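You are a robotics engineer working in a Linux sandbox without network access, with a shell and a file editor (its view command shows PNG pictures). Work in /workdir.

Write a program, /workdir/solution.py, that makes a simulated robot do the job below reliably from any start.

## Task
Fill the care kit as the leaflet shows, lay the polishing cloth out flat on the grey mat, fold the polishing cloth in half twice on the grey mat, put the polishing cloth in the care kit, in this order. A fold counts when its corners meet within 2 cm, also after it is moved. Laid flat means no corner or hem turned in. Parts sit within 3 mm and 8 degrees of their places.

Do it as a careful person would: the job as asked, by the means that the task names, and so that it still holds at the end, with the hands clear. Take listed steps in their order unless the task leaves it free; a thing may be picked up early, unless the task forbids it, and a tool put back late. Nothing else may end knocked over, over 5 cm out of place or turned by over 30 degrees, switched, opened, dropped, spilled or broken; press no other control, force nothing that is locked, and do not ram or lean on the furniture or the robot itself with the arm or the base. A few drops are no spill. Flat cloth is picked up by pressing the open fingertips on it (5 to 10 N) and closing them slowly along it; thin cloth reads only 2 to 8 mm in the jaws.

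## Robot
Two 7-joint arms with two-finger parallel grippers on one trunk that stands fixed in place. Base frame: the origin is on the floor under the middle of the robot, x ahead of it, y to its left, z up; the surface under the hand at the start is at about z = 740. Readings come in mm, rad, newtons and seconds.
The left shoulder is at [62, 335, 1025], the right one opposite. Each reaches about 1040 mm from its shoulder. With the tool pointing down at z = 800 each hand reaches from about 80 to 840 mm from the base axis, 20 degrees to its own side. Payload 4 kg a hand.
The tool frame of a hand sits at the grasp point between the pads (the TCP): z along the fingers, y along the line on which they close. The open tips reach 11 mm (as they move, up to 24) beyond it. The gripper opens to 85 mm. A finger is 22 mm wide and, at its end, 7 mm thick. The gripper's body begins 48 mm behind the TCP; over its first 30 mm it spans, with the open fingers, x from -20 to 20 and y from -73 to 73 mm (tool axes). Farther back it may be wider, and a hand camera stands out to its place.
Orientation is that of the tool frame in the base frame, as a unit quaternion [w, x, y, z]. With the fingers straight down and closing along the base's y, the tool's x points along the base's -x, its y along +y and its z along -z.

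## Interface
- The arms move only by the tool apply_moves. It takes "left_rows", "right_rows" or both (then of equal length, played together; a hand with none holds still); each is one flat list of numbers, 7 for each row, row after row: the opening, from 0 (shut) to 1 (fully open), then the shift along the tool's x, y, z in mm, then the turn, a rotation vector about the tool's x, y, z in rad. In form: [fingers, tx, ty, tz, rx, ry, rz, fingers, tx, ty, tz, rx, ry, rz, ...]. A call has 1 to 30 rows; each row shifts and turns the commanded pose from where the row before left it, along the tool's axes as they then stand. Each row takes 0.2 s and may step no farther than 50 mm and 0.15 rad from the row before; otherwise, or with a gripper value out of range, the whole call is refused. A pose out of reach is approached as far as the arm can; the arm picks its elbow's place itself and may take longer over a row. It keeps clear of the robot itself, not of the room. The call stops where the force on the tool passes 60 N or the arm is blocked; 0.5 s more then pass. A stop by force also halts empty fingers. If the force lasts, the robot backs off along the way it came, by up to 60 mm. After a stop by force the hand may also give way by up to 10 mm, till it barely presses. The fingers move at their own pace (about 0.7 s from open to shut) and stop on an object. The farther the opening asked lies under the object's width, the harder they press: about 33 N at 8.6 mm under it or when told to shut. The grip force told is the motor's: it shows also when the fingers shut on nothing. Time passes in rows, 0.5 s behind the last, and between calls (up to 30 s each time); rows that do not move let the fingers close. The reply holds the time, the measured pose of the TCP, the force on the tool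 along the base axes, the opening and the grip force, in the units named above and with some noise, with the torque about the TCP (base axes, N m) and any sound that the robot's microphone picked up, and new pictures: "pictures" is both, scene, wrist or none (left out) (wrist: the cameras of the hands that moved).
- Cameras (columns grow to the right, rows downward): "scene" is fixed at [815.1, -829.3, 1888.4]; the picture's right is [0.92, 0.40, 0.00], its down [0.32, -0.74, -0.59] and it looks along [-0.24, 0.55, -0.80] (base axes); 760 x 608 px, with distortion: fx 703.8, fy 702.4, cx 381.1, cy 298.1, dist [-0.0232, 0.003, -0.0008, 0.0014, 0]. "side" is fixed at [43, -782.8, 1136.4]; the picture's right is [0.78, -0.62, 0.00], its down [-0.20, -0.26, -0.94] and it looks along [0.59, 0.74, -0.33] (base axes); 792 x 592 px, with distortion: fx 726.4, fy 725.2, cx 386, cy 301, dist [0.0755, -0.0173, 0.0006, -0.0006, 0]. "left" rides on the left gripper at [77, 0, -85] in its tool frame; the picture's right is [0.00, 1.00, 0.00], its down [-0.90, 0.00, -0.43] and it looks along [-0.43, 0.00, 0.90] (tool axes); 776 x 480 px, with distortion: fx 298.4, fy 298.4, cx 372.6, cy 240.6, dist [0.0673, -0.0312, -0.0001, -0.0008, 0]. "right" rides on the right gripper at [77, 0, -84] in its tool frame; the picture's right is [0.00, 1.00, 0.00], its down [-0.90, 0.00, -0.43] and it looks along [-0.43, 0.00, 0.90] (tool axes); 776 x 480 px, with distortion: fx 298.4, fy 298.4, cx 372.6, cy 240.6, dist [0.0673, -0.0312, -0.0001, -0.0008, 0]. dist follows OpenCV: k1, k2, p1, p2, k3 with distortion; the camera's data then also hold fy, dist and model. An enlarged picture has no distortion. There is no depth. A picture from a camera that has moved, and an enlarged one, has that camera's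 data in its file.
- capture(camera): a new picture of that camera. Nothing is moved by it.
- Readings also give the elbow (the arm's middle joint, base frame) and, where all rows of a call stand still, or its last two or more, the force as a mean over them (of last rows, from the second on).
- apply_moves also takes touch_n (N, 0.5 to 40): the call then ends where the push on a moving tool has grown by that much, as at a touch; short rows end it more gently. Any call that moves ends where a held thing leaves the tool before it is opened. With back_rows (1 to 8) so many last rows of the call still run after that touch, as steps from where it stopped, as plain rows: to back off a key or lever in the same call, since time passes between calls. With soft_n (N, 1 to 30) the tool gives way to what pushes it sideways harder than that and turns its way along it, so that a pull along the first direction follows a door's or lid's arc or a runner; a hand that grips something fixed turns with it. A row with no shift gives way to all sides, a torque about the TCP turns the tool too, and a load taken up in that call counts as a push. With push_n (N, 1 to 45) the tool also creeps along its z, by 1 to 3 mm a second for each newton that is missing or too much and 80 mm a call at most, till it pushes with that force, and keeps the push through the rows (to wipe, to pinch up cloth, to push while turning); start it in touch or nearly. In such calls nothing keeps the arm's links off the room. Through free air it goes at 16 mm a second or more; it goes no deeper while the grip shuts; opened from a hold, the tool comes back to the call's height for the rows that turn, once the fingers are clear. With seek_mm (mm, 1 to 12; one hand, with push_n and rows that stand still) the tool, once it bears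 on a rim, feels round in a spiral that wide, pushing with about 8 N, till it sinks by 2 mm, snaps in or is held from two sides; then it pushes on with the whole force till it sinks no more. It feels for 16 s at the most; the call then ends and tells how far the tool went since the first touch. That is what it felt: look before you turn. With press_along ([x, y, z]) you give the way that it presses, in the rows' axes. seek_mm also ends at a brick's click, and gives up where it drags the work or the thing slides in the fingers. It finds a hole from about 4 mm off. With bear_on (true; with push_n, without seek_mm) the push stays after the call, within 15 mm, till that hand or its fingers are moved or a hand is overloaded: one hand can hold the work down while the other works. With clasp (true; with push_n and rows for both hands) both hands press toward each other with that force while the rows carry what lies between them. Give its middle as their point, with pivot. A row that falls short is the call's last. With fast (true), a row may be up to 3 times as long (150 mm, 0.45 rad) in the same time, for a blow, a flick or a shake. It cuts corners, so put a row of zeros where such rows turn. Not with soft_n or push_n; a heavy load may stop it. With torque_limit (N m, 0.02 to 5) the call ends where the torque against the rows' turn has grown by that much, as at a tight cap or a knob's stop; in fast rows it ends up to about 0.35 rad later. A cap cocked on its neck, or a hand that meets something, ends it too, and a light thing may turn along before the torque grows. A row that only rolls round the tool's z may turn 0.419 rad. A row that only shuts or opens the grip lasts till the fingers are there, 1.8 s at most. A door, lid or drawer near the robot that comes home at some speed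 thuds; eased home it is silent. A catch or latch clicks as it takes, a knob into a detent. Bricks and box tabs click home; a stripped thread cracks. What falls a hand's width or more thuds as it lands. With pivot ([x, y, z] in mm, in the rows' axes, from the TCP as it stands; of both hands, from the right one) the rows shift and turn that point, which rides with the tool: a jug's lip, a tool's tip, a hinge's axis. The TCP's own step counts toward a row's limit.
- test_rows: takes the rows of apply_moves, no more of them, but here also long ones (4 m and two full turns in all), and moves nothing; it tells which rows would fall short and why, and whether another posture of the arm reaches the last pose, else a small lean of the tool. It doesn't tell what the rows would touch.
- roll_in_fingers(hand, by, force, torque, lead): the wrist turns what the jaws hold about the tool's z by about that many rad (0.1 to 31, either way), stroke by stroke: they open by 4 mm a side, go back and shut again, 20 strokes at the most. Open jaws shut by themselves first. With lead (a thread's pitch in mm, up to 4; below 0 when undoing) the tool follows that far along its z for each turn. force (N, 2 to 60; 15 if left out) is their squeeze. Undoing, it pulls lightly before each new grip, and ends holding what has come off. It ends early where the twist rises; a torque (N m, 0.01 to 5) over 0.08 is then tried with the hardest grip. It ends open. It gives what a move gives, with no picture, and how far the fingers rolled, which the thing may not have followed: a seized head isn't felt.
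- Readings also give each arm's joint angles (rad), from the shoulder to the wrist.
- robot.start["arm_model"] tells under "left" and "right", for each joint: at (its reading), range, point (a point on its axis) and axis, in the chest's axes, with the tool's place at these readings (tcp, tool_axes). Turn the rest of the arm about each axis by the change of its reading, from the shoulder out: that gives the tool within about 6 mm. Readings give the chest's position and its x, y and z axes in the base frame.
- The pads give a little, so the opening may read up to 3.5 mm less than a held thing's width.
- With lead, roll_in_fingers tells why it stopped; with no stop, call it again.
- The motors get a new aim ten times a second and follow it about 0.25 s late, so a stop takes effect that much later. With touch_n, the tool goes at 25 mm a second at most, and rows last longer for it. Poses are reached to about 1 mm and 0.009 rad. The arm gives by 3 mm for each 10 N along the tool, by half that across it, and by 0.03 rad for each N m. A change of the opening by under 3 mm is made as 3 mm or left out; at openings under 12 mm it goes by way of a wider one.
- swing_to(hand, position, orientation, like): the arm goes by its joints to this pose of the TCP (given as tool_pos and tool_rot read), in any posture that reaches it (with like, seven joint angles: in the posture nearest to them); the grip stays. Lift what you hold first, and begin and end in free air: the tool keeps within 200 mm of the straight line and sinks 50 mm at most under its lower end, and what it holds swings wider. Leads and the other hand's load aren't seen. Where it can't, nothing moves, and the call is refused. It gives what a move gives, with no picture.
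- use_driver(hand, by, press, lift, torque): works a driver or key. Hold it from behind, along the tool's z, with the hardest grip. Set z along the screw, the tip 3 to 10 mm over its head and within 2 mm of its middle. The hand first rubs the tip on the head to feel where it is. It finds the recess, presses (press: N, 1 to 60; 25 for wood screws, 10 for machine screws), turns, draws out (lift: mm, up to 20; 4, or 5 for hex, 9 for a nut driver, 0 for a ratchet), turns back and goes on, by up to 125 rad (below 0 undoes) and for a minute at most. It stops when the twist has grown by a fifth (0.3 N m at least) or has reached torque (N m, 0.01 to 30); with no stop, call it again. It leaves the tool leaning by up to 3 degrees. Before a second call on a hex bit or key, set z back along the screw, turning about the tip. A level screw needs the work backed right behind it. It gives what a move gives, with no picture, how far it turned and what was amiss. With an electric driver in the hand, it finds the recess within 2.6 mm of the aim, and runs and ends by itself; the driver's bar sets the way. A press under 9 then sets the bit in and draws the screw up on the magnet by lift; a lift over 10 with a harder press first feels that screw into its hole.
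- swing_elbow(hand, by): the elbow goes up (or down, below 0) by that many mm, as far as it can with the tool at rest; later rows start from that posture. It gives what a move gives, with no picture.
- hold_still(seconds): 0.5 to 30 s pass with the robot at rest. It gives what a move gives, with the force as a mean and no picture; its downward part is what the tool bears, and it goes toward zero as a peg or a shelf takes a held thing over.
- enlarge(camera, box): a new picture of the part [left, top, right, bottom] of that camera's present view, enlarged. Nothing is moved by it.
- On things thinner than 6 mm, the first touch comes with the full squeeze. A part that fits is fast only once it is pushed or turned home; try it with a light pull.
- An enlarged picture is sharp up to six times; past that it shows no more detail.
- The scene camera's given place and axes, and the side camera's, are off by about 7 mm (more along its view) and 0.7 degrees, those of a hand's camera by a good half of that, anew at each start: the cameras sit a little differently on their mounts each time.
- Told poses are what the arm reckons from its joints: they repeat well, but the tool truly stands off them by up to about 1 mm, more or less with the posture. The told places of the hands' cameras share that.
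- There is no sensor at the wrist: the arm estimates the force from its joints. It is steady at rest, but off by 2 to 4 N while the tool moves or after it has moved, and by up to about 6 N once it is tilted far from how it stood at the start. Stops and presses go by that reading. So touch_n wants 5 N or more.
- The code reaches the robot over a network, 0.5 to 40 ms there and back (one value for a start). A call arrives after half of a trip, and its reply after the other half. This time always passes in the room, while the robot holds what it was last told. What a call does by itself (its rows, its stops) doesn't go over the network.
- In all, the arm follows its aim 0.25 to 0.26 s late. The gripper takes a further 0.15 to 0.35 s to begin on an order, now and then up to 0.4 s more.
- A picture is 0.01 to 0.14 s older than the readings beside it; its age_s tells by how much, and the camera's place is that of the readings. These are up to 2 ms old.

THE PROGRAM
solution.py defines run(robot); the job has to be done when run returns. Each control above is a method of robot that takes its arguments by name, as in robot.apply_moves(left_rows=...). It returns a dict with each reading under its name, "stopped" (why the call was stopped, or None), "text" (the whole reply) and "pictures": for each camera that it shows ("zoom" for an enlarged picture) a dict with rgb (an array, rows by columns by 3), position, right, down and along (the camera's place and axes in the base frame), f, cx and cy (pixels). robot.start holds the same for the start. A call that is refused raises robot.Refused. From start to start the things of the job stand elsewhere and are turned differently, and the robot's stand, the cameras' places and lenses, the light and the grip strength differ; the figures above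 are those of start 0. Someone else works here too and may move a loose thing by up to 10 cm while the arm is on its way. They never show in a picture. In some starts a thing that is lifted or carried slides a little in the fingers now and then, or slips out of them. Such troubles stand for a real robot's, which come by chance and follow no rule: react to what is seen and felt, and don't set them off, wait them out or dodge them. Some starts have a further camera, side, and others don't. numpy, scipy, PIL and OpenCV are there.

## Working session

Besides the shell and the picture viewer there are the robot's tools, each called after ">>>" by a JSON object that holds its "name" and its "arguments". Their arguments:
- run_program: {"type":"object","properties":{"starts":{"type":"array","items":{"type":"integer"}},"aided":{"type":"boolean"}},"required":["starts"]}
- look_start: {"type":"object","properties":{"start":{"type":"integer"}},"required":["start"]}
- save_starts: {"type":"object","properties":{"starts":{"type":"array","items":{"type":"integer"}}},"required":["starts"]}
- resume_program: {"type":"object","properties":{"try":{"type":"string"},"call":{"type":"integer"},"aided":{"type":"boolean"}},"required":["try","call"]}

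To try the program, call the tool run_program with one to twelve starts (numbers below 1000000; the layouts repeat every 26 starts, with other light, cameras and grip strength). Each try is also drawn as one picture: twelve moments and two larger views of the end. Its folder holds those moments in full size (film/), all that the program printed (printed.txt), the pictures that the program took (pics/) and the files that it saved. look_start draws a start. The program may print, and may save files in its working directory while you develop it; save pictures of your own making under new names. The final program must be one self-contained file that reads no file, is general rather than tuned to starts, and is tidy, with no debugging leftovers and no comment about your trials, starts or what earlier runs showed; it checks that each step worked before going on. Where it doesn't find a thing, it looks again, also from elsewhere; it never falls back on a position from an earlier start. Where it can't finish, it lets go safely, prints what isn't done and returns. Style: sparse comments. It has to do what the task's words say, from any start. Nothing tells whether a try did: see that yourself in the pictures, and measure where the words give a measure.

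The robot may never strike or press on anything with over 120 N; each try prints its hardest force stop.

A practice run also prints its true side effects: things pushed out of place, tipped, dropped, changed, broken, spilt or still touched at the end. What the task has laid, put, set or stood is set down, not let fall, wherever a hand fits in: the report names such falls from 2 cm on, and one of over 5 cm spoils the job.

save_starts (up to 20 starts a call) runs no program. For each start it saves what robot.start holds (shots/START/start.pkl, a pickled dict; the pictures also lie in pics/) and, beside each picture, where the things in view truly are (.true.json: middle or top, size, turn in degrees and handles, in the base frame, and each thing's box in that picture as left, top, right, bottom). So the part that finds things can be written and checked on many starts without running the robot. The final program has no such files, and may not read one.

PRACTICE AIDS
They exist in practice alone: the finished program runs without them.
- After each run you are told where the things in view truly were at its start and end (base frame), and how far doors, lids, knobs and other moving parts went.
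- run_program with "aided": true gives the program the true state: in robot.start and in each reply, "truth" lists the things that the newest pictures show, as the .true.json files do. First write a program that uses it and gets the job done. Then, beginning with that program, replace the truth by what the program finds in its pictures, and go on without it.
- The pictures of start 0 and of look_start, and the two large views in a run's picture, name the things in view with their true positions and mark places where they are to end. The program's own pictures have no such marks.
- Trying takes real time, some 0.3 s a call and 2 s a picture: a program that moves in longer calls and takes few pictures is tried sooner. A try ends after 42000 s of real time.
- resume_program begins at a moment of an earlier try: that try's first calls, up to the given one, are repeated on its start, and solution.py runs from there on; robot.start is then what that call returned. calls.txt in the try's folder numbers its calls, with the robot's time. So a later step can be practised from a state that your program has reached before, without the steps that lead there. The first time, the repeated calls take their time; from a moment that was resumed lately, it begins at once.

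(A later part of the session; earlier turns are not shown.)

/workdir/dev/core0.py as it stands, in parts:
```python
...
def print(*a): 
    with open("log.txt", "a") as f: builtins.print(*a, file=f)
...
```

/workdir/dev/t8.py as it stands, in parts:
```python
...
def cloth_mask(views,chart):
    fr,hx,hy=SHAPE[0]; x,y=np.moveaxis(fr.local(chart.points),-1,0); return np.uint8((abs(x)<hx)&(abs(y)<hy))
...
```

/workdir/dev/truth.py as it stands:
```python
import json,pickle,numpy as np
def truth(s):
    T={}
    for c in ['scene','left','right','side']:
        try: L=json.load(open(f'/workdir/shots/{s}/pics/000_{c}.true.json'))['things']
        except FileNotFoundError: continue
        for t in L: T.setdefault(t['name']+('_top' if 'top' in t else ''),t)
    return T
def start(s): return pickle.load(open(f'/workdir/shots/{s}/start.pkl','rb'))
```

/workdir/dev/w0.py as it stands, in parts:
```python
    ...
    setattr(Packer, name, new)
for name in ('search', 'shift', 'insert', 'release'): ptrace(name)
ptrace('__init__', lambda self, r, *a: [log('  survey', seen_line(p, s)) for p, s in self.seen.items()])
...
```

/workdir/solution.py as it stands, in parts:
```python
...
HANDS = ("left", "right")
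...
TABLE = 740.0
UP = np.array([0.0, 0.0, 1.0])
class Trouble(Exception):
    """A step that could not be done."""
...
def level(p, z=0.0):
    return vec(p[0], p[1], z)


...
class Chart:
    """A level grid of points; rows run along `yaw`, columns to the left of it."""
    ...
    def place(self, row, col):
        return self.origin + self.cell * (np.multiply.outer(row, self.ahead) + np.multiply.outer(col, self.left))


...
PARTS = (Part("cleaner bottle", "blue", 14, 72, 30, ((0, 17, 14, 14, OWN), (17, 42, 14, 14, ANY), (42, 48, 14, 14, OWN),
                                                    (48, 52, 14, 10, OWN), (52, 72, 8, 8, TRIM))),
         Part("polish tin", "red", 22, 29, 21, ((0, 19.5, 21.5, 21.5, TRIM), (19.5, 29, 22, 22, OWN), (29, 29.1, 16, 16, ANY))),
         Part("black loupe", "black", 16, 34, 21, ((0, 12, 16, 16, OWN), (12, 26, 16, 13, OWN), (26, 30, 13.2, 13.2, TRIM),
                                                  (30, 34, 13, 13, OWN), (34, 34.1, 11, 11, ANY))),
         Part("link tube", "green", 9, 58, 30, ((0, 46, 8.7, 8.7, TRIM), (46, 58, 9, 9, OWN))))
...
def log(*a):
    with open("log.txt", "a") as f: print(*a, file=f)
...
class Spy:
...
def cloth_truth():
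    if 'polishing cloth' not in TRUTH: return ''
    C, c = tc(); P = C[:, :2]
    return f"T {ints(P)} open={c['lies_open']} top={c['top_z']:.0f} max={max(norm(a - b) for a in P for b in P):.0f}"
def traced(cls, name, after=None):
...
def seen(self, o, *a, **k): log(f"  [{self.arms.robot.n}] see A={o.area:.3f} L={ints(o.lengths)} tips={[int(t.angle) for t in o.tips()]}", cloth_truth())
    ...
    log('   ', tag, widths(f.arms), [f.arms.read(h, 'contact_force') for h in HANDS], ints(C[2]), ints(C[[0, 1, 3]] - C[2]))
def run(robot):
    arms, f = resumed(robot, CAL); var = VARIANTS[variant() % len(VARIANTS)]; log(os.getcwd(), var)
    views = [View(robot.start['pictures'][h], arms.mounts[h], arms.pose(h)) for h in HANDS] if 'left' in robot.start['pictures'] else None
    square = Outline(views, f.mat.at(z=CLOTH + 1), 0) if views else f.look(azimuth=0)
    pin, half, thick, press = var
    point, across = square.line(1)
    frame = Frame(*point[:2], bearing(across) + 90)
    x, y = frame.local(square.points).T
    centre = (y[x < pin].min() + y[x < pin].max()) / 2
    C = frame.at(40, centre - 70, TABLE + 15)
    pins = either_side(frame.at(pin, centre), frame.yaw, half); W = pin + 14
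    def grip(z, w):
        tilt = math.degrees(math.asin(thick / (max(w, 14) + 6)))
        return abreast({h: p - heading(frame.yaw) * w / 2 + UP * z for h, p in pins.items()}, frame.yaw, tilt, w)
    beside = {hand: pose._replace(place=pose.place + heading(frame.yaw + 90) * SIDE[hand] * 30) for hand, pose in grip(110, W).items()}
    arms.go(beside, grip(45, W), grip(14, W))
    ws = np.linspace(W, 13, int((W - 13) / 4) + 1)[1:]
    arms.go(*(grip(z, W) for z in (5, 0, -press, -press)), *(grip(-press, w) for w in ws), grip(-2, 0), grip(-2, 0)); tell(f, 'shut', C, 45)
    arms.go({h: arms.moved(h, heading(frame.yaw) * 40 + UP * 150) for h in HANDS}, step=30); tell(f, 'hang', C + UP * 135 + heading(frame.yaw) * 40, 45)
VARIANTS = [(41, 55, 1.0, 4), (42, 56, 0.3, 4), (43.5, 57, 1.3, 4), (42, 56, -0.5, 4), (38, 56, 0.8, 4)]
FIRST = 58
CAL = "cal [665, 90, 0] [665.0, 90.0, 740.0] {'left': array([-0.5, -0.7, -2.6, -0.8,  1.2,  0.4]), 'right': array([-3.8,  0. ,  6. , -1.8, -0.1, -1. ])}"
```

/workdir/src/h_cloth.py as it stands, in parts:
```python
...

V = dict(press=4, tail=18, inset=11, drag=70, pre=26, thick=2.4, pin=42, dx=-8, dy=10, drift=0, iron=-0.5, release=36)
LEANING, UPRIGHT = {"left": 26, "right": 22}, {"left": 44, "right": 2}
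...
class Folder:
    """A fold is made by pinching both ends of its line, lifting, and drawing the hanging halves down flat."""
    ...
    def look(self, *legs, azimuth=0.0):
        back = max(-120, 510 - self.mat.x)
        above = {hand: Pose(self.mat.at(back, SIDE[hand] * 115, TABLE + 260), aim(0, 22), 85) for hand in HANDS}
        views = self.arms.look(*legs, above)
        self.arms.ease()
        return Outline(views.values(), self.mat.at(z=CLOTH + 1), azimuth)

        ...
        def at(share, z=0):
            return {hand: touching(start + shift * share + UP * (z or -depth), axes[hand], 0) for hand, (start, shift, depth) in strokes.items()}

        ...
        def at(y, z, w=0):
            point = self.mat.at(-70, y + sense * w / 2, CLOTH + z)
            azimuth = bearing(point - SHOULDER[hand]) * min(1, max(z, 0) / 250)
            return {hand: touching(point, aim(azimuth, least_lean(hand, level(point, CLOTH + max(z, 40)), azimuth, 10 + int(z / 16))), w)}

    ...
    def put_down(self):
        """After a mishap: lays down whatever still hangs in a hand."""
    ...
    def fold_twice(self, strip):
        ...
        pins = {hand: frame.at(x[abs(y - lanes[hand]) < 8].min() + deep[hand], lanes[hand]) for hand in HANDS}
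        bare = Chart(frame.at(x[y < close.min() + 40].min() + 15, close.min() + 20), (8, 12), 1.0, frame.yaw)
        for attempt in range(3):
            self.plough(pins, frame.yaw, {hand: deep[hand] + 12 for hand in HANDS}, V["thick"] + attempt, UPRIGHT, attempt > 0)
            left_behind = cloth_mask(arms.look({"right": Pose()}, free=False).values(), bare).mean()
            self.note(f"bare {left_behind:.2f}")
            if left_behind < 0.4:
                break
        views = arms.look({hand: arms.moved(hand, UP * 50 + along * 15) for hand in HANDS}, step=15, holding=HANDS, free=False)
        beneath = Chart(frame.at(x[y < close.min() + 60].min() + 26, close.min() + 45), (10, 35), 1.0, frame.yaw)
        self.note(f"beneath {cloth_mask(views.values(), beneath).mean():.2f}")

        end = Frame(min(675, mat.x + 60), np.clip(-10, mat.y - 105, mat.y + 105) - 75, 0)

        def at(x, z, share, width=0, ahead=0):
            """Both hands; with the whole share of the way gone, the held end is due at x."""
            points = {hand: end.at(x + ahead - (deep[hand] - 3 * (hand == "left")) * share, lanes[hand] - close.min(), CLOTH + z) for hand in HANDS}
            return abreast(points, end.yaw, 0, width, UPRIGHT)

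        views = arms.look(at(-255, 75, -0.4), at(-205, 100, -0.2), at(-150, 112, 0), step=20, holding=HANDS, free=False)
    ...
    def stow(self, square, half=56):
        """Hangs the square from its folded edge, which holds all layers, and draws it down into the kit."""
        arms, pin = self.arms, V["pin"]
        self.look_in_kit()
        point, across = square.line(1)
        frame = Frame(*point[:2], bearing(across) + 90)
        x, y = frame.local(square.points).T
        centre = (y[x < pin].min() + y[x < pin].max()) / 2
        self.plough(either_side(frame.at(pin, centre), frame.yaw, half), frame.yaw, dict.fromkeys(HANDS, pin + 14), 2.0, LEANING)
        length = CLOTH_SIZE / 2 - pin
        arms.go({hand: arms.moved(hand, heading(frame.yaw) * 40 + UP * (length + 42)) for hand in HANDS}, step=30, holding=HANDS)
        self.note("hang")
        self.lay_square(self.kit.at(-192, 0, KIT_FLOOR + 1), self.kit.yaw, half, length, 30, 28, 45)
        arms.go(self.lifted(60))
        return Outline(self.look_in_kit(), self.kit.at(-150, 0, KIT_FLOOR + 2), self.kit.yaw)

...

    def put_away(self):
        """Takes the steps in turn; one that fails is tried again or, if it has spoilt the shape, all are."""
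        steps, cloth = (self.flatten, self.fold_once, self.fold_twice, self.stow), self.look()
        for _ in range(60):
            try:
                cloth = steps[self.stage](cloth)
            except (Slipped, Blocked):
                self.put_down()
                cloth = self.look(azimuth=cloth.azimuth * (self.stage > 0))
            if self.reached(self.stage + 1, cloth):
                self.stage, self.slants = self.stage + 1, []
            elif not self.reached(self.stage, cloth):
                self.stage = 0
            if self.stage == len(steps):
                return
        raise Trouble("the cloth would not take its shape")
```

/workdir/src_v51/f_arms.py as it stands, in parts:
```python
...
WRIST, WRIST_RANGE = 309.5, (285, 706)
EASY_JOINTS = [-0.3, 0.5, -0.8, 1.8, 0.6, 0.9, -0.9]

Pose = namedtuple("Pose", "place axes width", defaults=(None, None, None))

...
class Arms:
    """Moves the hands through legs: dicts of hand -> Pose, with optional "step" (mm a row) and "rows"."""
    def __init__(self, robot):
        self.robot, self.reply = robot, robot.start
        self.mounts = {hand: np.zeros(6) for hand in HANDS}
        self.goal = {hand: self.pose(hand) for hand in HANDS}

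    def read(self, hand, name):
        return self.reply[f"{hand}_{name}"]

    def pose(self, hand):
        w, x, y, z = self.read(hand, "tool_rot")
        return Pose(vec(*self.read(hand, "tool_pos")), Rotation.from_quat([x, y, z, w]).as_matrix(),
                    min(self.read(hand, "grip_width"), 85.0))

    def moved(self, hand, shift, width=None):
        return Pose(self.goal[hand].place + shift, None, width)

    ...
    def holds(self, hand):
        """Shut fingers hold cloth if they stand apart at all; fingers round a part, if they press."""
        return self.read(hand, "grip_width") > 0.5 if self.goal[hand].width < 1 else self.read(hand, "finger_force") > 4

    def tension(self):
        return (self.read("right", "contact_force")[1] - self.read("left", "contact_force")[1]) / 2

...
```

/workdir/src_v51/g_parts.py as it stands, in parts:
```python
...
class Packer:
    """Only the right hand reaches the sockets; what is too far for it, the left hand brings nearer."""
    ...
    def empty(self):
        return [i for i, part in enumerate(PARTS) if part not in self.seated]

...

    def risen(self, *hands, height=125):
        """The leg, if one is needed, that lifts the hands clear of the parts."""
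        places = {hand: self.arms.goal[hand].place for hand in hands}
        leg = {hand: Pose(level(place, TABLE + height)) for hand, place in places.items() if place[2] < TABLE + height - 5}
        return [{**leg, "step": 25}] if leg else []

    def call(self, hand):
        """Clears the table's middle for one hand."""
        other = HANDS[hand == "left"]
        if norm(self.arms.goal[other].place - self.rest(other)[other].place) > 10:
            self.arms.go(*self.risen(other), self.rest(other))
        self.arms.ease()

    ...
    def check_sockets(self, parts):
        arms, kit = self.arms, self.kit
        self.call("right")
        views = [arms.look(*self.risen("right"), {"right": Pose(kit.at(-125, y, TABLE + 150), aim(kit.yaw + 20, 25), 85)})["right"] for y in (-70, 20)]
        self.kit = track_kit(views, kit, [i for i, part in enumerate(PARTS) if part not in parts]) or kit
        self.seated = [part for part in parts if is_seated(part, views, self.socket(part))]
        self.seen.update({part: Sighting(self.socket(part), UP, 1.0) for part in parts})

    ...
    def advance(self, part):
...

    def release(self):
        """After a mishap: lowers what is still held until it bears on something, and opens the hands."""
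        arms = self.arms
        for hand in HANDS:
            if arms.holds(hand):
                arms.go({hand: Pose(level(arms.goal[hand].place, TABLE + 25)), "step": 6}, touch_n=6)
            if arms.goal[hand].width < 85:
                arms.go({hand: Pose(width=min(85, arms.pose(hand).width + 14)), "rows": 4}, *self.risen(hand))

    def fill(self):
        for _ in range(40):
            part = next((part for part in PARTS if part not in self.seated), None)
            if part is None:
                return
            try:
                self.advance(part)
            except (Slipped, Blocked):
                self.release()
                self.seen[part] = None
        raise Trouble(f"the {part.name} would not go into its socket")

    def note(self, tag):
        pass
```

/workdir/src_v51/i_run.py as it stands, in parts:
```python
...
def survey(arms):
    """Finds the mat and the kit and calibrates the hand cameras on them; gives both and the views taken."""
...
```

```bash
cd /workdir; cp -r src src_v62; python - <<'EOF'
import re
def sub(path, old, new):
    s = open(path).read(); assert s.count(old) == 1, (path, old, s.count(old)); open(path, 'w').write(s.replace(old, new))
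h = 'src/h_cloth.py'
sub(h, "dx=-8, dy=10, drift=0, ", "dx=-20, dy=4.5, ")
sub(h, "dict.fromkeys(HANDS, pin + 14), 2.0, LEANING)", "dict.fromkeys(HANDS, pin + 14), 0.8, LEANING)")
sub(h, '''        beneath = Chart(frame.at(x[y < close.min() + 60].min() + 26, close.min() + 45), (10, 35), 1.0, frame.yaw)
        self.note(f"beneath {cloth_mask(views.values(), beneath).mean():.2f}")
''', '')
sub(h, "        views = arms.look({hand: arms.moved(hand, UP * 50 + along * 15) for hand in HANDS}, step=15, holding=HANDS, free=False)\n",
       "        arms.go({hand: arms.moved(hand, UP * 50 + along * 15) for hand in HANDS}, step=15, holding=HANDS)\n")
s = open(h).read()
s = s[:s.index("    def put_away(self):")] + '''    def put_away(self):
        """Takes the steps in turn; one that fails is tried again or, if it has spoilt the shape, all are."""
        steps, cloth, mishap = (self.flatten, self.fold_once, self.fold_twice, self.stow), self.look(), False
        while self.stage < len(steps):
            self.arms.check_time()
            try:
                if mishap:
                    self.put_down()
                    cloth, mishap = self.look(azimuth=cloth.azimuth * (self.stage > 0)), False
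                else:
                    cloth = steps[self.stage](cloth)
            except (Slipped, Blocked):
                mishap = True
                continue
            if self.reached(self.stage + 1, cloth):
                self.stage, self.slants = self.stage + 1, []
            elif not self.reached(self.stage, cloth):
                self.stage = 0
'''
open(h, 'w').write(s)

g = 'src/g_parts.py'
s = open(g).read()
s = s[:s.index("    def release(self):")] + '''    def fill(self):
        mishap = False
        while len(self.seated) < len(PARTS):
            part = PARTS[self.empty()[0]]
            self.arms.check_time()
            try:
                if mishap:
                    self.arms.release()
                mishap = False
                self.advance(part)
            except (Slipped, Blocked):
                mishap, self.seen[part] = True, None

    def note(self, tag):
        pass

'''
open(g, 'w').write(s)

f = 'src/f_arms.py'
sub(f, '''        return self.read(hand, "grip_width") > 0.5 if''', '''        return 0.8 < self.read(hand, "grip_width") < 16 if''')
sub(f, '''    def tension(self):''', '''    def release(self):
        """Lowers what is still held until it bears on something, opens the hands and lifts them."""
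        for hand in HANDS:
            if self.holds(hand):
                self.go({hand: Pose(level(self.goal[hand].place, TABLE + 25)), "step": 6}, touch_n=6)
            if self.goal[hand].width < 85:
                self.go({hand: Pose(width=min(85, self.pose(hand).width + 14)), "rows": 4}, *self.risen(hand))

    def risen(self, *hands, height=125):
        """The leg, if one is needed, that lifts the hands clear of the things on the table."""
        places = {hand: self.goal[hand].place for hand in hands}
        leg = {hand: Pose(level(place, TABLE + height)) for hand, place in places.items() if place[2] < TABLE + height - 5}
        return [{**leg, "step": 25}] if leg else []

    def check_time(self):
        """Ends a loop of attempts that leads nowhere."""
        self.attempts += 1
        if self.attempts > 150 or self.reply["t"] > PATIENCE:
            raise Trouble("too many attempts have failed")

    def tension(self):''')
sub(f, "        self.robot, self.reply = robot, robot.start\n", "        self.robot, self.reply, self.attempts = robot, robot.start, 0\n")
sub(f, "EASY_JOINTS = [-0.3, 0.5, -0.8, 1.8, 0.6, 0.9, -0.9]\n", "EASY_JOINTS = [-0.3, 0.5, -0.8, 1.8, 0.6, 0.9, -0.9]\nPATIENCE = 1300.0\n")
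s = open(g).read()
a = s.index("    def risen(self"); b = s.index("    def call(self")
s = (s[:a] + s[b:]).replace("self.risen(", "self.arms.risen(")
s = s.replace("views += arms.look(*self.arms.risen(", "views += arms.look(*arms.risen(").replace("[arms.look(*self.arms.risen(", "[arms.look(*arms.risen(").replace("                *self.arms.risen(hand))", "                *arms.risen(hand))")
open(g, 'w').write(s)

open('src/i_run.py', 'a').write('''def run(robot):
    arms, packer, folder = Arms(robot), None, None
    try:
        mat, kit, views = survey(arms)
        packer = Packer(arms, mat, kit, views)
        packer.fill()
        folder = Folder(arms, mat, packer.kit)
        folder.put_away()
        packer.kit = folder.kit
        packer.check_sockets(PARTS)
        packer.fill()
    except (Trouble, robot.Refused) as trouble:
        print("Stopped:", trouble)
        with contextlib.suppress(Trouble, robot.Refused):
            arms.release()
    with contextlib.suppress(Trouble, robot.Refused):
        arms.go(*arms.risen(*HANDS, height=200))
    missing = [f"seat the {part.name}" for part in PARTS if not packer or part not in packer.seated]
    missing += ("lay the cloth flat", "fold it once", "fold it again", "put it in the kit")[folder.stage if folder else 0:]
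    print("Not done: " + "; ".join(missing) if missing else "The kit is filled, and the cloth lies folded in it.")
''')
EOF
grep -n "risen" src/g_parts.py; tail -c 1500 src/i_run.py | head -12
cat > dev/w3.py <<'EOF'
PATIENCE = 560
_reached = Folder.reached
def reached(self, stage, cloth):
    r = _reached(self, stage, cloth)
    if stage: log('   reached', stage, bool(r))
    return r
Folder.reached = reached
_go = Arms.go
def go(self, *a, **k):
    try: return _go(self, *a, **k)
    except Trouble as e: log('   MISHAP', repr(e)[:170]); raise
Arms.go = go
for name in ('brush', 'trail', 'stroke', 'put_away'): traced(Folder, name)
_run = run
def run(robot):
    robot = Spy(robot); _run(robot); log('END', robot.n, cloth_truth())
EOF
sed -i "s/for name in ('search', 'shift', 'insert', 'release'): ptrace(name)/for name in ('search', 'shift', 'insert'): ptrace(name)/" dev/w0.py
dev/mk.sh dev/w3.py; python -c "
import solution"; cat dev/t8.py | head -60
```

```text
75:            self.arms.go(*self.arms.risen(other), self.rest(other))
86:                views += arms.look(*arms.risen(*HANDS, height=170), {
112:        views = [self.arms.look(*self.arms.risen(hand), {hand: pose})[hand] for pose in self.viewpoints(hand, point)]
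122:        views = [arms.look(*arms.risen("right"), {"right": Pose(kit.at(-125, y, TABLE + 150), aim(kit.yaw + 20, 25), 85)})["right"] for y in (-70, 20)]
208:                *arms.risen(hand))
ne:
            continue
        views = list(views.items())
        for azimuth, y, z in ((-60, 40, 230), (60, -20, 150)):
            views += arms.look({"right": Pose(kit.at(-110, y, TABLE + 150), aim(azimuth, 25)),
                                "left": Pose(mat.at(-110, 200 + azimuth, TABLE + z), aim(-azimuth, 25))}).items()
        mat, kit, error = calibrate(views, arms.mounts, mat, kit)
        if error < 0.8:
            return mat, kit, [view for _, view in views]
    raise Trouble("the mat and the kit are not to be seen")


# dry run with made-up outlines: catches plain bugs and reach trouble
import sys,os; sys.path.insert(0,'/workdir/dev')
from fake import Fake
from truth import start
import inspect
os.makedirs('/tmp/start0',exist_ok=True); os.chdir('/tmp/start0'); open('log.txt','w')
exec(''.join(open('/workdir/src/'+f).read() for f in sorted(os.listdir('/workdir/src')) if f[0]<'i'))
SHAPE=[None]
def cloth_mask(views,chart):
    fr,hx,hy=SHAPE[0]; x,y=np.moveaxis(fr.local(chart.points),-1,0); return np.uint8((abs(x)<hx)&(abs(y)<hy))
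class F(Fake):
    def apply_moves(s,**k):
        for h in HANDS:
            rows=k.get(h+'_rows')
            if not rows: continue
            p=np.array(s.r[h+'_tool_pos']); q=s.r[h+'_tool_rot']; A=Rotation.from_quat([*q[1:],q[0]]); L=[]
            for w in np.reshape(rows,(-1,7)):
                p=p+A.apply(w[1:4]); A=A*Rotation.from_rotvec(w[4:]); L.append(stretch(h,Pose(p,A.as_matrix())))
            if max(L)>712 or min(L)<280: print('   reach',h,int(min(L)),int(max(L)),[f.function for f in inspect.stack()[2:5]])
        k.pop('pictures',None); return Fake.apply_moves(s,**k)
Arms.look=lambda self,*legs,free=True,**o:(self.go(*legs,**o),{h:None for h in HANDS})[1]
Arms.ease=lambda self:None
track_kit=lambda v,k,e:k
def rec(f,mx,my):
    look=f.look; shapes=[(Frame(mx-70,my,0),60,130),(Frame(mx-70,my+60,0),40,190),(Frame(mx-70,my+110,0),40,200),(Frame(mx-130,my,45),150,150)]
    def fake(*a,**k):
        if shapes: SHAPE[0]=shapes.pop(0)
        return look(*a,**k)
    SHAPE[0]=(Frame(*f.kit.at(-160)[:2],0),74,74); c=look(); f.look=fake
    try: f.shake_out(c)
    except Trouble as e: print('   rec',repr(e),len(shapes))
    f.look=look
Arms.holds=lambda s,h:True
for mx in (565,615,665,715):
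  for my in (-60,-10,40,90):
    print(mx,my); rb=F(start(0)); arms=Arms(rb); mat=Frame(mx,my,0); kit=Frame(mx+92,my-322,0); f=Folder(arms,mat,kit)
    for h in HANDS: arms.swing(h,Pose(vec(520,SIDE[h]*230,1000),aim(0,28)))
    SHAPE[0]=(Frame(mx,my,0),135,140); cloth=f.look(); f.flatten(cloth); f.look(); f.tug(cloth,1); f.look(); f.tug(cloth,-1); [f.brush(cloth,k) for k in range(4)]; rec(f,mx,my)
    for sg in (1,-1):
        Outline.breadth=lambda s,t,sg=sg: 70-np.sign(t.place[1]-s.centre[1])*sg
        SHAPE[0]=(Frame(mx,my,0),135,140); f.slants=[0,0]; f.smooth=lambda c:c; f.flatten(f.look())
        SHAPE[0]=(Frame(mx-60,my+30,f.slants[-1]),140,140); c=f.look(); t=f.best_edge(c,-f.slants[-1]); print('   next',sg,t and int(bearing(t['left'].place-t['right'].place)-90))
        if t: f.flatten(c)
    SHAPE[0]=(Frame(mx,my,0),148,148); cloth=f.look()
    az=np.interp(mx,(565,615),(11,20)); e=vec(mx-np.interp(mx,(565,615),(30,43))-8,np.clip(70,my-5,my+120),0)+heading(az-90)*70
    SHAPE[0]=(Frame(*e[:2],az),150,74); strip=f.fold_once(cloth); ok=f.reached(2,strip)
    SHAPE[0]=(Frame(min(680,mx+60)-75,-10,0),74,74); sq=f.fold_twice(strip); ok2=f.reached(3,sq)
    SHAPE[0]=(Frame(*kit.at(-160)[:2],0),74,74); r=f.stow(sq); print('  t',rb.r['t'],ok,ok2,f.reached(4,r))
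```

```bash
cd /workdir; (timeout 500 python dev/t8.py 2>&1 | tail -20) & (timeout 500 python dev/t9.py 2>&1 | tail -15); wait; grep -h "pinch" runs/05[02]*/log.txt runs/045*/log.txt | grep -o "[lr]=[0-9.]*" | cut -c3- | sort -n | uniq -c | head -30 | tr '\n' ';'
```

```text
11 131.9 cpu 0.7 l1/20/28>[-175  305] IN-blu58/62 IN-red50/82 l-37/20/26>[-125  230] IN-bla52/99 l-3/20/99>[-125  230] IN-gre52/99
12 134.2 cpu 0.4 IN-blu53/99 l9/20/99>[-125  230] IN-red49/99 l-2/20/80>[-125  230] IN-bla49/99 l3/20/99>[-125  230] IN-gre49/99
13 135.1 cpu 0.4 l8/20/25>[-75 230] IN-blu47/94 l-8/20/99>[-75 230] IN-red47/89 l7/20/81>[-75 230] IN-bla47/93 IN-gre54/99
14 129.5 cpu 1.1 l5/20/31>[-50 230] IN-blu55/59 l23/20/99>[-50 255] IN-red56/58 l-3/20/99>[-25 230] IN-bla54/95 IN-gre64/99
15 119.3 cpu 0.4 IN-blu56/26 l-1/20/97>[-175  230] IN-red59/84 IN-bla55/89 l-4/20/99>[-25 230] IN-gre49/99
16 116.6 cpu 0.4 l7/20/99>[-150  330] IN-blu62/58 IN-red53/63 l1/20/47>[-50 230] IN-bla51/73 IN-gre48/99
17 131.5 cpu 0.5 l6/20/99>[-75 330] IN-blu54/70 l4/20/99>[-75 330] IN-red54/58 IN-bla47/75 l-10/20/99>[-75 230] IN-gre49/99
18 132.6 cpu 0.5 IN-blu57/99 l-2/20/67>[-75 230] IN-red52/88 l8/20/99>[-75 230] IN-bla52/99 l10/20/99>[-75 230] IN-gre52/99
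19 131.5 cpu 4.5 l19/20/99>[-150  105] IN-blu49/67 l6/20/26>[-175   80] IN-red50/92 IN-bla56/99 l14/20/99>[-125  230] IN-gre54/99
20 148.4 cpu 0.6 l7/20/23>[-125  230] IN-blu49/99 l3/20/50>[-125  230] IN-red49/99 l2/20/67>[-125  230] IN-bla49/99 l13/20/99>[-125  230] IN-gre49/99
21 135.2 cpu 0.5 IN-blu49/99 l-6/20/73>[-75 230] IN-red49/99 l-8/32/99>[-75 230] IN-bla49/99 l4/20/99>[-75 230] IN-gre49/99
22 119.9 cpu 0.4 IN-blu53/23 l2/20/99>[-150  330] IN-red55/41 l-6/20/50>[-125  330] IN-bla54/45 IN-gre49/99
23 102.6 cpu 0.3 IN-blu49/39 IN-red45/50 IN-bla52/99 l-14/20/99>[-75 230] IN-gre47/99
24 119.1 cpu 0.3 IN-blu60/51 l5/20/99>[-25 330] IN-red49/59 l-0/20/99>[-25 230] IN-bla44/44 IN-gre51/99
25 134.5 cpu 0.4 l-6/20/49>[-175  305] IN-blu58/58 l-5/20/99>[-175  330] IN-red59/60 IN-bla50/34 l-2/20/99>[-125  230] IN-gre52/99
665 90
   next 1 -50
   next -1 59
  t 359.1 True True True
715 -60
   next 1 -50
   next -1 49
  t 359.5 True True True
715 -10
   next 1 -50
   next -1 49
  t 359.1 True True True
715 40
   next 1 -50
   next -1 52
  t 359.3 True True True
715 90
   next 1 -50
   next -1 -30
  t 371.3 True True True
      1 0.0;      1 1.0;      3 1.4;      1 1.5;      1 1.6;      9 1.7;      1 1.8;     16 1.9;     42 2.0;     17 2.1;     18 2.2;     18 2.3;     18 2.4;     10 2.5;      5 2.6;      4 2.7;      4 2.8;     14 2.9;      9 3.1;      5 3.2;      6 3.3;      5 3.5;     15 3.6;      4 3.7;      1 3.8;      3 3.9;      9 4.0;      3 4.1;      1 4.3;      6 4.4;
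```

>>> {"name": "run_program", "arguments": {"starts": [442,443,445,446,449,454,456,458,460,461,465,467], "aided": true}}

```text
start 442: the program ran to its end; ended at 366 s after 120 calls; force stops 0; side effects: none; picture: runs/063_start442/film.png
truly, at the start (base frame, mm): link tube middle [605.0, 358.0, 769.0], turned -48.0 degrees; cleaner bottle middle [671.0, 206.0, 776.0], turned 177.0 degrees; polish tin middle [589.0, 259.0, 754.0], turned 154.0 degrees; black loupe middle [766.0, 289.0, 757.0], turned -10.0 degrees; polishing cloth middle [627.0, -71.0, 748.0], its own corners [[506.0, -50.0, 741.0], [457.0, -130.0, 749.0], [724.0, -157.0, 741.0], [728.0, 84.0, 742.0]], 44% lying open; grey mat top [615.0, -60.0, 740.0], turned -90.0 degrees; care kit top [557.0, -382.0, 745.0], turned -90.0 degrees; care kit middle [595.0, -382.0, 753.0], turned -90.0 degrees
truly, at the end (base frame, mm): link tube middle [708.0, -465.0, 774.0], turned -66.0 degrees; cleaner bottle middle [708.0, -298.0, 781.0], turned -174.0 degrees; polish tin middle [708.0, -355.0, 759.0], turned 156.0 degrees; black loupe middle [709.0, -414.0, 762.0], turned -23.0 degrees; polishing cloth middle [557.0, -378.0, 749.0], its own corners [[626.0, -448.0, 752.0], [627.0, -445.0, 752.0], [630.0, -457.0, 747.0], [644.0, -434.0, 746.0]], 27% lying open; grey mat top [615.0, -60.0, 740.0], turned -90.0 degrees; care kit top [558.0, -381.0, 745.0], turned -90.0 degrees; care kit middle [596.0, -381.0, 753.0], turned -90.0 degrees; care kit leaflet middle [884.0, -69.0, 873.0], turned -89.0 degrees; steel clamp nut middle [478.0, -744.0, 755.0], turned -90.0 degrees; tool rest middle [545.0, -766.0, 765.0], turned -90.0 degrees
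The kit is filled, and the cloth lies folded in it.

start 443: the program ran to its end; ended at 381 s after 127 calls; force stops 0; side effects: none; picture: runs/063_start443/film.png
truly, at the start (base frame, mm): link tube middle [663.0, 289.0, 769.0], turned 45.0 degrees; cleaner bottle middle [741.0, 306.0, 776.0], turned 0.0 degrees; polish tin middle [769.0, 427.0, 754.0], turned 79.0 degrees; black loupe middle [667.0, 229.0, 757.0], turned 131.0 degrees; polishing cloth middle [710.0, -27.0, 748.0], its own corners [[600.0, 24.0, 741.0], [531.0, -37.0, 748.0], [783.0, -134.0, 741.0], [853.0, 94.0, 741.0]], 44% lying open; grey mat top [715.0, -10.0, 740.0], turned -90.0 degrees; care kit top [657.0, -332.0, 745.0], turned -90.0 degrees; care kit middle [695.0, -332.0, 753.0], turned -90.0 degrees
truly, at the end (base frame, mm): link tube middle [806.0, -416.0, 774.0], turned 37.0 degrees; cleaner bottle middle [806.0, -250.0, 781.0], turned -10.0 degrees; polish tin middle [807.0, -307.0, 759.0], turned 59.0 degrees; black loupe middle [807.0, -365.0, 762.0], turned 137.0 degrees; polishing cloth middle [655.0, -331.0, 750.0], its own corners [[719.0, -408.0, 758.0], [714.0, -404.0, 750.0], [722.0, -412.0, 749.0], [740.0, -390.0, 746.0]], 27% lying open; grey mat top [715.0, -10.0, 740.0], turned -90.0 degrees; care kit top [657.0, -332.0, 745.0], turned -90.0 degrees; care kit middle [695.0, -332.0, 753.0], turned -90.0 degrees; care kit leaflet middle [1020.0, -83.0, 873.0], turned -90.0 degrees; steel clamp nut middle [578.0, -694.0, 755.0], turned -90.0 degrees; tool rest middle [645.0, -716.0, 765.0], turned -90.0 degrees; brass bearing cap middle [718.0, -720.0, 752.0], turned -90.0 degrees
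The kit is filled, and the cloth lies folded in it.

start 445: the program ran to its end; ended at 407 s after 135 calls; force stops 0; side effects: none; picture: runs/063_start445/film.png
truly, at the start (base frame, mm): link tube middle [771.0, 270.0, 769.0], turned -60.0 degrees; cleaner bottle middle [721.0, 241.0, 776.0], turned 149.0 degrees; polish tin middle [671.0, 306.0, 754.0], turned 82.0 degrees; black loupe middle [607.0, 369.0, 757.0], turned 38.0 degrees; polishing cloth middle [703.0, 17.0, 748.0], its own corners [[582.0, 40.0, 741.0], [531.0, -36.0, 749.0], [797.0, -73.0, 741.0], [809.0, 169.0, 742.0]], 44% lying open; grey mat top [715.0, -10.0, 740.0], turned -90.0 degrees; care kit top [657.0, -332.0, 745.0], turned -90.0 degrees
truly, at the end (base frame, mm): link tube middle [807.0, -417.0, 774.0], turned -68.0 degrees; cleaner bottle middle [808.0, -249.0, 781.0], turned 145.0 degrees; polish tin middle [807.0, -306.0, 759.0], turned 71.0 degrees; black loupe middle [808.0, -366.0, 762.0], turned 21.0 degrees; polishing cloth middle [660.0, -325.0, 750.0], its own corners [[729.0, -400.0, 753.0], [733.0, -392.0, 752.0], [729.0, -403.0, 749.0], [745.0, -380.0, 746.0]], 27% lying open; grey mat top [715.0, -10.0, 740.0], turned -90.0 degrees; care kit top [657.0, -332.0, 745.0], turned -90.0 degrees; care kit middle [695.0, -332.0, 753.0], turned -90.0 degrees; steel clamp nut middle [578.0, -694.0, 755.0], turned -90.0 degrees; tool rest middle [645.0, -716.0, 765.0], turned -90.0 degrees; care kit leaflet middle [972.0, 6.0, 873.0], turned -92.0 degrees
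The kit is filled, and the cloth lies folded in it.

start 446: the program ran to its end; ended at 353 s after 117 calls; force stops 0; side effects: none; picture: runs/063_start446/film.png
truly, at the start (base frame, mm): link tube middle [554.0, 398.0, 769.0], turned 162.0 degrees; cleaner bottle middle [542.0, 258.0, 776.0], turned -160.0 degrees; polish tin middle [718.0, 300.0, 754.0], turned -124.0 degrees; black loupe middle [609.0, 278.0, 757.0], turned -77.0 degrees; polishing cloth middle [602.0, 53.0, 748.0], its own corners [[488.0, 96.0, 741.0], [424.0, 30.0, 749.0], [683.0, -49.0, 741.0], [736.0, 184.0, 742.0]], 45% lying open; grey mat top [615.0, 40.0, 740.0], turned -90.0 degrees; care kit top [557.0, -282.0, 745.0], turned -90.0 degrees; care kit middle [595.0, -282.0, 753.0], turned -90.0 degrees; care kit leaflet middle [915.0, -130.0, 873.0], turned -79.0 degrees
truly, at the end (base frame, mm): link tube middle [708.0, -366.0, 774.0], turned 145.0 degrees; cleaner bottle middle [707.0, -199.0, 781.0], turned -161.0 degrees; polish tin middle [707.0, -255.0, 759.0], turned -132.0 degrees; black loupe middle [707.0, -316.0, 762.0], turned -75.0 degrees; polishing cloth middle [553.0, -278.0, 750.0], its own corners [[622.0, -356.0, 755.0], [615.0, -357.0, 748.0], [619.0, -357.0, 747.0], [620.0, -341.0, 746.0]], 25% lying open; grey mat top [615.0, 40.0, 740.0], turned -90.0 degrees; care kit top [557.0, -282.0, 745.0], turned -90.0 degrees; care kit middle [595.0, -282.0, 753.0], turned -90.0 degrees; care kit leaflet middle [915.0, -130.0, 873.0], turned -79.0 degrees; steel clamp nut middle [478.0, -644.0, 755.0], turned -90.0 degrees; tool rest middle [545.0, -666.0, 765.0], turned -90.0 degrees
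The kit is filled, and the cloth lies folded in it.

start 449: the program ran to its end; ended at 324 s after 109 calls; force stops 0; side effects: none; picture: runs/063_start449/film.png
truly, at the start (base frame, mm): link tube middle [719.0, 203.0, 769.0], turned 174.0 degrees; cleaner bottle middle [400.0, 178.0, 776.0], turned 180.0 degrees; polish tin middle [541.0, 337.0, 754.0], turned -51.0 degrees; black loupe middle [557.0, 218.0, 757.0], turned 67.0 degrees; polishing cloth middle [546.0, -59.0, 748.0], its own corners [[426.0, -30.0, 741.0], [374.0, -103.0, 742.0], [635.0, -151.0, 741.0], [660.0, 88.0, 742.0]], 44% lying open; grey mat top [565.0, -60.0, 740.0], turned -90.0 degrees; care kit top [507.0, -382.0, 745.0], turned -90.0 degrees; care kit middle [545.0, -382.0, 753.0], turned -90.0 degrees; care kit leaflet middle [848.0, -254.0, 873.0], turned -87.0 degrees
truly, at the end (base frame, mm): link tube middle [656.0, -466.0, 774.0], turned 170.0 degrees; cleaner bottle middle [657.0, -299.0, 781.0], turned 174.0 degrees; polish tin middle [658.0, -356.0, 759.0], turned -56.0 degrees; black loupe middle [657.0, -416.0, 762.0], turned 67.0 degrees; polishing cloth middle [507.0, -377.0, 750.0], its own corners [[578.0, -447.0, 752.0], [583.0, -438.0, 751.0], [583.0, -448.0, 749.0], [587.0, -443.0, 746.0]], 25% lying open; grey mat top [565.0, -60.0, 740.0], turned -90.0 degrees; care kit top [507.0, -382.0, 745.0], turned -90.0 degrees; care kit middle [545.0, -382.0, 753.0], turned -90.0 degrees; care kit leaflet middle [848.0, -254.0, 873.0], turned -87.0 degrees; steel clamp nut middle [428.0, -744.0, 755.0], turned -90.0 degrees; tool rest middle [495.0, -766.0, 765.0], turned -90.0 degrees
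The kit is filled, and the cloth lies folded in it.

start 454: the program ran to its end; ended at 392 s after 128 calls; force stops 0; side effects: none; picture: runs/063_start454/film.png
truly, at the start (base frame, mm): link tube middle [784.0, 376.0, 769.0], turned -15.0 degrees; cleaner bottle middle [491.0, 241.0, 776.0], turned -51.0 degrees; polish tin middle [543.0, 407.0, 754.0], turned -132.0 degrees; black loupe middle [687.0, 317.0, 757.0], turned -39.0 degrees; polishing cloth middle [673.0, 11.0, 748.0], its own corners [[553.0, -10.0, 741.0], [530.0, -98.0, 746.0], [792.0, -41.0, 741.0], [720.0, 190.0, 742.0]], 44% lying open; grey mat top [665.0, -10.0, 740.0], turned -90.0 degrees; care kit top [607.0, -332.0, 745.0], turned -90.0 degrees; care kit middle [645.0, -332.0, 753.0], turned -90.0 degrees
truly, at the end (base frame, mm): link tube middle [756.0, -415.0, 774.0], turned -30.0 degrees; cleaner bottle middle [757.0, -249.0, 781.0], turned -53.0 degrees; polish tin middle [756.0, -307.0, 759.0], turned -154.0 degrees; black loupe middle [757.0, -366.0, 762.0], turned -50.0 degrees; polishing cloth middle [604.0, -331.0, 750.0], its own corners [[675.0, -402.0, 756.0], [677.0, -397.0, 751.0], [678.0, -406.0, 749.0], [673.0, -404.0, 746.0]], 25% lying open; grey mat top [665.0, -10.0, 740.0], turned -90.0 degrees; care kit top [607.0, -332.0, 745.0], turned -90.0 degrees; care kit middle [645.0, -332.0, 753.0], turned -90.0 degrees; steel clamp nut middle [528.0, -694.0, 755.0], turned -90.0 degrees; tool rest middle [595.0, -716.0, 765.0], turned -90.0 degrees
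The kit is filled, and the cloth lies folded in it.

start 456: the program ran to its end; ended at 432 s after 154 calls; force stops 0; side effects: none; picture: runs/063_start456/film.png
truly, at the start (base frame, mm): link tube middle [388.0, 343.0, 769.0], turned 60.0 degrees; cleaner bottle middle [617.0, 380.0, 776.0], turned 22.0 degrees; polish tin middle [444.0, 495.0, 754.0], turned 142.0 degrees; black loupe middle [621.0, 303.0, 757.0], turned -77.0 degrees; polishing cloth middle [592.0, 107.0, 748.0], its own corners [[471.0, 107.0, 741.0], [433.0, 33.0, 742.0], [697.0, 27.0, 742.0], [673.0, 272.0, 743.0]], 44% lying open; grey mat top [565.0, 90.0, 740.0], turned -90.0 degrees; care kit top [507.0, -232.0, 745.0], turned -90.0 degrees; care kit middle [545.0, -232.0, 753.0], turned -90.0 degrees; care kit leaflet middle [842.0, -79.0, 873.0], turned -93.0 degrees
truly, at the end (base frame, mm): link tube middle [657.0, -316.0, 774.0], turned 45.0 degrees; cleaner bottle middle [655.0, -150.0, 781.0], turned 16.0 degrees; polish tin middle [655.0, -206.0, 759.0], turned 108.0 degrees; black loupe middle [656.0, -265.0, 762.0], turned -81.0 degrees; polishing cloth middle [501.0, -231.0, 750.0], its own corners [[568.0, -304.0, 753.0], [567.0, -300.0, 751.0], [577.0, -310.0, 749.0], [579.0, -299.0, 746.0]], 26% lying open; grey mat top [565.0, 90.0, 740.0], turned -90.0 degrees; care kit top [506.0, -232.0, 745.0], turned -90.0 degrees; care kit middle [544.0, -232.0, 753.0], turned -90.0 degrees; care kit leaflet middle [842.0, -79.0, 873.0], turned -93.0 degrees; steel clamp nut middle [428.0, -594.0, 755.0], turned -90.0 degrees; tool rest middle [495.0, -616.0, 765.0], turned -90.0 degrees
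The kit is filled, and the cloth lies folded in it.

start 458: the program ran to its end; ended at 129 s after 43 calls; force stops 0; side effects: none; picture: runs/063_start458/film.png
truly, at the start (base frame, mm): link tube middle [608.0, 262.0, 769.0], turned 83.0 degrees; cleaner bottle middle [705.0, 413.0, 776.0], turned 171.0 degrees; polish tin middle [504.0, 251.0, 754.0], turned 30.0 degrees; black loupe middle [573.0, 346.0, 757.0], turned 3.0 degrees; polishing cloth middle [562.0, -26.0, 748.0], its own corners [[443.0, 3.0, 741.0], [388.0, -70.0, 747.0], [653.0, -121.0, 741.0], [676.0, 119.0, 742.0]], 44% lying open; grey mat top [565.0, -10.0, 740.0], turned -90.0 degrees; care kit top [507.0, -332.0, 745.0], turned -90.0 degrees; care kit middle [545.0, -332.0, 753.0], turned -90.0 degrees; care kit leaflet middle [845.0, -88.0, 873.0], turned -94.0 degrees
truly, at the end (base frame, mm): link tube middle [608.0, 262.0, 769.0], turned 83.0 degrees; cleaner bottle middle [658.0, -250.0, 781.0], turned 86.0 degrees; polish tin middle [472.0, 311.0, 754.0], turned 16.0 degrees; black loupe middle [573.0, 346.0, 757.0], turned 3.0 degrees; polishing cloth middle [562.0, -26.0, 748.0], its own corners [[443.0, 3.0, 741.0], [388.0, -70.0, 747.0], [653.0, -121.0, 741.0], [676.0, 119.0, 742.0]], 44% lying open; grey mat top [565.0, -10.0, 740.0], turned -90.0 degrees; care kit top [507.0, -332.0, 745.0], turned -90.0 degrees; care kit middle [545.0, -332.0, 753.0], turned -90.0 degrees; care kit leaflet middle [845.0, -88.0, 873.0], turned -94.0 degrees
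Stopped: the polish tin is not to be seen
Not done: seat the polish tin; seat the black loupe; seat the link tube; lay the cloth flat; fold it once; fold it again; put it in the kit

start 460: the program ran to its end; ended at 420 s after 146 calls; force stops 0; side effects: none; picture: runs/063_start460/film.png
truly, at the start (base frame, mm): link tube middle [707.0, 453.0, 769.0], turned -48.0 degrees; cleaner bottle middle [446.0, 264.0, 776.0], turned -22.0 degrees; polish tin middle [632.0, 316.0, 754.0], turned 116.0 degrees; black loupe middle [545.0, 402.0, 757.0], turned 175.0 degrees; polishing cloth middle [618.0, 57.0, 748.0], its own corners [[504.0, 99.0, 741.0], [440.0, 34.0, 750.0], [698.0, -48.0, 741.0], [751.0, 188.0, 742.0]], 44% lying open; grey mat top [615.0, 40.0, 740.0], turned -90.0 degrees; care kit top [557.0, -282.0, 745.0], turned -90.0 degrees; care kit middle [595.0, -282.0, 753.0], turned -90.0 degrees
truly, at the end (base frame, mm): link tube middle [708.0, -367.0, 774.0], turned -68.0 degrees; cleaner bottle middle [707.0, -199.0, 781.0], turned -13.0 degrees; polish tin middle [706.0, -258.0, 759.0], turned 106.0 degrees; black loupe middle [706.0, -317.0, 762.0], turned 158.0 degrees; polishing cloth middle [552.0, -280.0, 750.0], its own corners [[617.0, -354.0, 750.0], [618.0, -349.0, 750.0], [628.0, -360.0, 749.0], [629.0, -348.0, 746.0]], 26% lying open; grey mat top [615.0, 40.0, 740.0], turned -90.0 degrees; care kit top [557.0, -282.0, 745.0], turned -90.0 degrees; care kit middle [595.0, -282.0, 753.0], turned -90.0 degrees; steel clamp nut middle [478.0, -644.0, 755.0], turned -90.0 degrees; care kit leaflet middle [951.0, -50.0, 873.0], turned -87.0 degrees; tool rest middle [545.0, -666.0, 765.0], turned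 -90.0 degrees; brass bearing cap middle [618.0, -670.0, 752.0], turned -90.0 degrees
The kit is filled, and the cloth lies folded in it.

start 461: the program ran to its end; ended at 577 s after 185 calls; force stops 0; side effects: none; picture: runs/063_start461/film.png
truly, at the start (base frame, mm): link tube middle [679.0, 488.0, 769.0], turned -84.0 degrees; cleaner bottle middle [479.0, 480.0, 776.0], turned 174.0 degrees; polish tin middle [702.0, 409.0, 754.0], turned 132.0 degrees; black loupe middle [498.0, 306.0, 757.0], turned 138.0 degrees; polishing cloth middle [687.0, 155.0, 747.0], its own corners [[565.0, 168.0, 741.0], [521.0, 91.0, 744.0], [788.0, 74.0, 741.0], [782.0, 315.0, 742.0]], 44% lying open; grey mat top [665.0, 90.0, 740.0], turned -90.0 degrees; care kit top [607.0, -232.0, 745.0], turned -90.0 degrees; care kit middle [645.0, -232.0, 753.0], turned -90.0 degrees
truly, at the end (base frame, mm): link tube middle [757.0, -316.0, 774.0], turned -102.0 degrees; cleaner bottle middle [757.0, -151.0, 781.0], turned 138.0 degrees; polish tin middle [757.0, -207.0, 759.0], turned 106.0 degrees; black loupe middle [757.0, -267.0, 762.0], turned -86.0 degrees; polishing cloth middle [659.0, 87.0, 741.0], its own corners [[508.0, 238.0, 741.0], [505.0, -60.0, 741.0], [803.0, -61.0, 748.0], [806.0, 235.0, 745.0]], 99% lying open; grey mat top [665.0, 90.0, 740.0], turned -90.0 degrees; care kit top [607.0, -234.0, 745.0], turned -90.0 degrees; care kit middle [645.0, -234.0, 753.0], turned -90.0 degrees; care kit leaflet middle [953.0, 16.0, 873.0], turned -93.0 degrees
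Stopped: too many attempts have failed
Not done: fold it once; fold it again; put it in the kit

start 465: the program ran to its end; ended at 583 s after 147 calls; force stops 0; side effects: none; picture: runs/063_start465/film.png
truly, at the start (base frame, mm): link tube middle [739.0, 166.0, 769.0], turned -15.0 degrees; cleaner bottle middle [528.0, 210.0, 776.0], turned 36.0 degrees; polish tin middle [603.0, 198.0, 754.0], turned 135.0 degrees; black loupe middle [549.0, 289.0, 757.0], turned -171.0 degrees; polishing cloth middle [667.0, -43.0, 748.0], its own corners [[546.0, -23.0, 741.0], [499.0, -100.0, 741.0], [766.0, -126.0, 741.0], [766.0, 115.0, 742.0]], 45% lying open; grey mat top [615.0, -60.0, 740.0], turned -90.0 degrees; care kit top [557.0, -382.0, 745.0], turned -90.0 degrees; care kit middle [595.0, -382.0, 753.0], turned -90.0 degrees
truly, at the end (base frame, mm): link tube middle [739.0, 166.0, 769.0], turned -15.0 degrees; cleaner bottle middle [721.0, -288.0, 781.0], turned 38.0 degrees; polish tin middle [722.0, -343.0, 759.0], turned 141.0 degrees; black loupe middle [596.0, -389.0, 762.0], turned -162.0 degrees; polishing cloth middle [667.0, -43.0, 748.0], its own corners [[546.0, -23.0, 741.0], [499.0, -100.0, 741.0], [766.0, -126.0, 741.0], [766.0, 115.0, 742.0]], 45% lying open; grey mat top [615.0, -60.0, 740.0], turned -90.0 degrees; care kit top [572.0, -373.0, 745.0], turned -89.0 degrees
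Stopped: too many attempts have failed
Not done: seat the black loupe; seat the link tube; lay the cloth flat; fold it once; fold it again; put it in the kit

start 467: the program ran to its end; ended at 364 s after 128 calls; force stops 0; side effects: none; picture: runs/063_start467/film.png
truly, at the start (base frame, mm): link tube middle [586.0, 319.0, 769.0], turned 119.0 degrees; cleaner bottle middle [710.0, 265.0, 776.0], turned 120.0 degrees; polish tin middle [794.0, 277.0, 754.0], turned -83.0 degrees; black loupe middle [567.0, 267.0, 757.0], turned -3.0 degrees; polishing cloth middle [697.0, 70.0, 748.0], its own corners [[578.0, 103.0, 741.0], [522.0, 31.0, 748.0], [785.0, -26.0, 741.0], [817.0, 213.0, 742.0]], 44% lying open; grey mat top [665.0, 40.0, 740.0], turned -90.0 degrees; care kit top [607.0, -282.0, 745.0], turned -90.0 degrees; care kit middle [645.0, -282.0, 753.0], turned -90.0 degrees
truly, at the end (base frame, mm): link tube middle [757.0, -366.0, 774.0], turned 117.0 degrees; cleaner bottle middle [756.0, -199.0, 781.0], turned 120.0 degrees; polish tin middle [756.0, -256.0, 759.0], turned -82.0 degrees; black loupe middle [756.0, -316.0, 762.0], turned -3.0 degrees; polishing cloth middle [600.0, -285.0, 750.0], its own corners [[667.0, -360.0, 756.0], [658.0, -361.0, 749.0], [662.0, -372.0, 750.0], [660.0, -362.0, 746.0]], 26% lying open; grey mat top [665.0, 40.0, 740.0], turned -90.0 degrees; care kit top [607.0, -282.0, 745.0], turned -90.0 degrees; care kit middle [645.0, -282.0, 753.0], turned -90.0 degrees; care kit leaflet middle [972.0, -32.0, 873.0], turned -80.0 degrees; steel clamp nut middle [528.0, -644.0, 755.0], turned -90.0 degrees; tool rest middle [595.0, -666.0, 765.0], turned -90.0 degrees
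The kit is filled, and the cloth lies folded in it.
```

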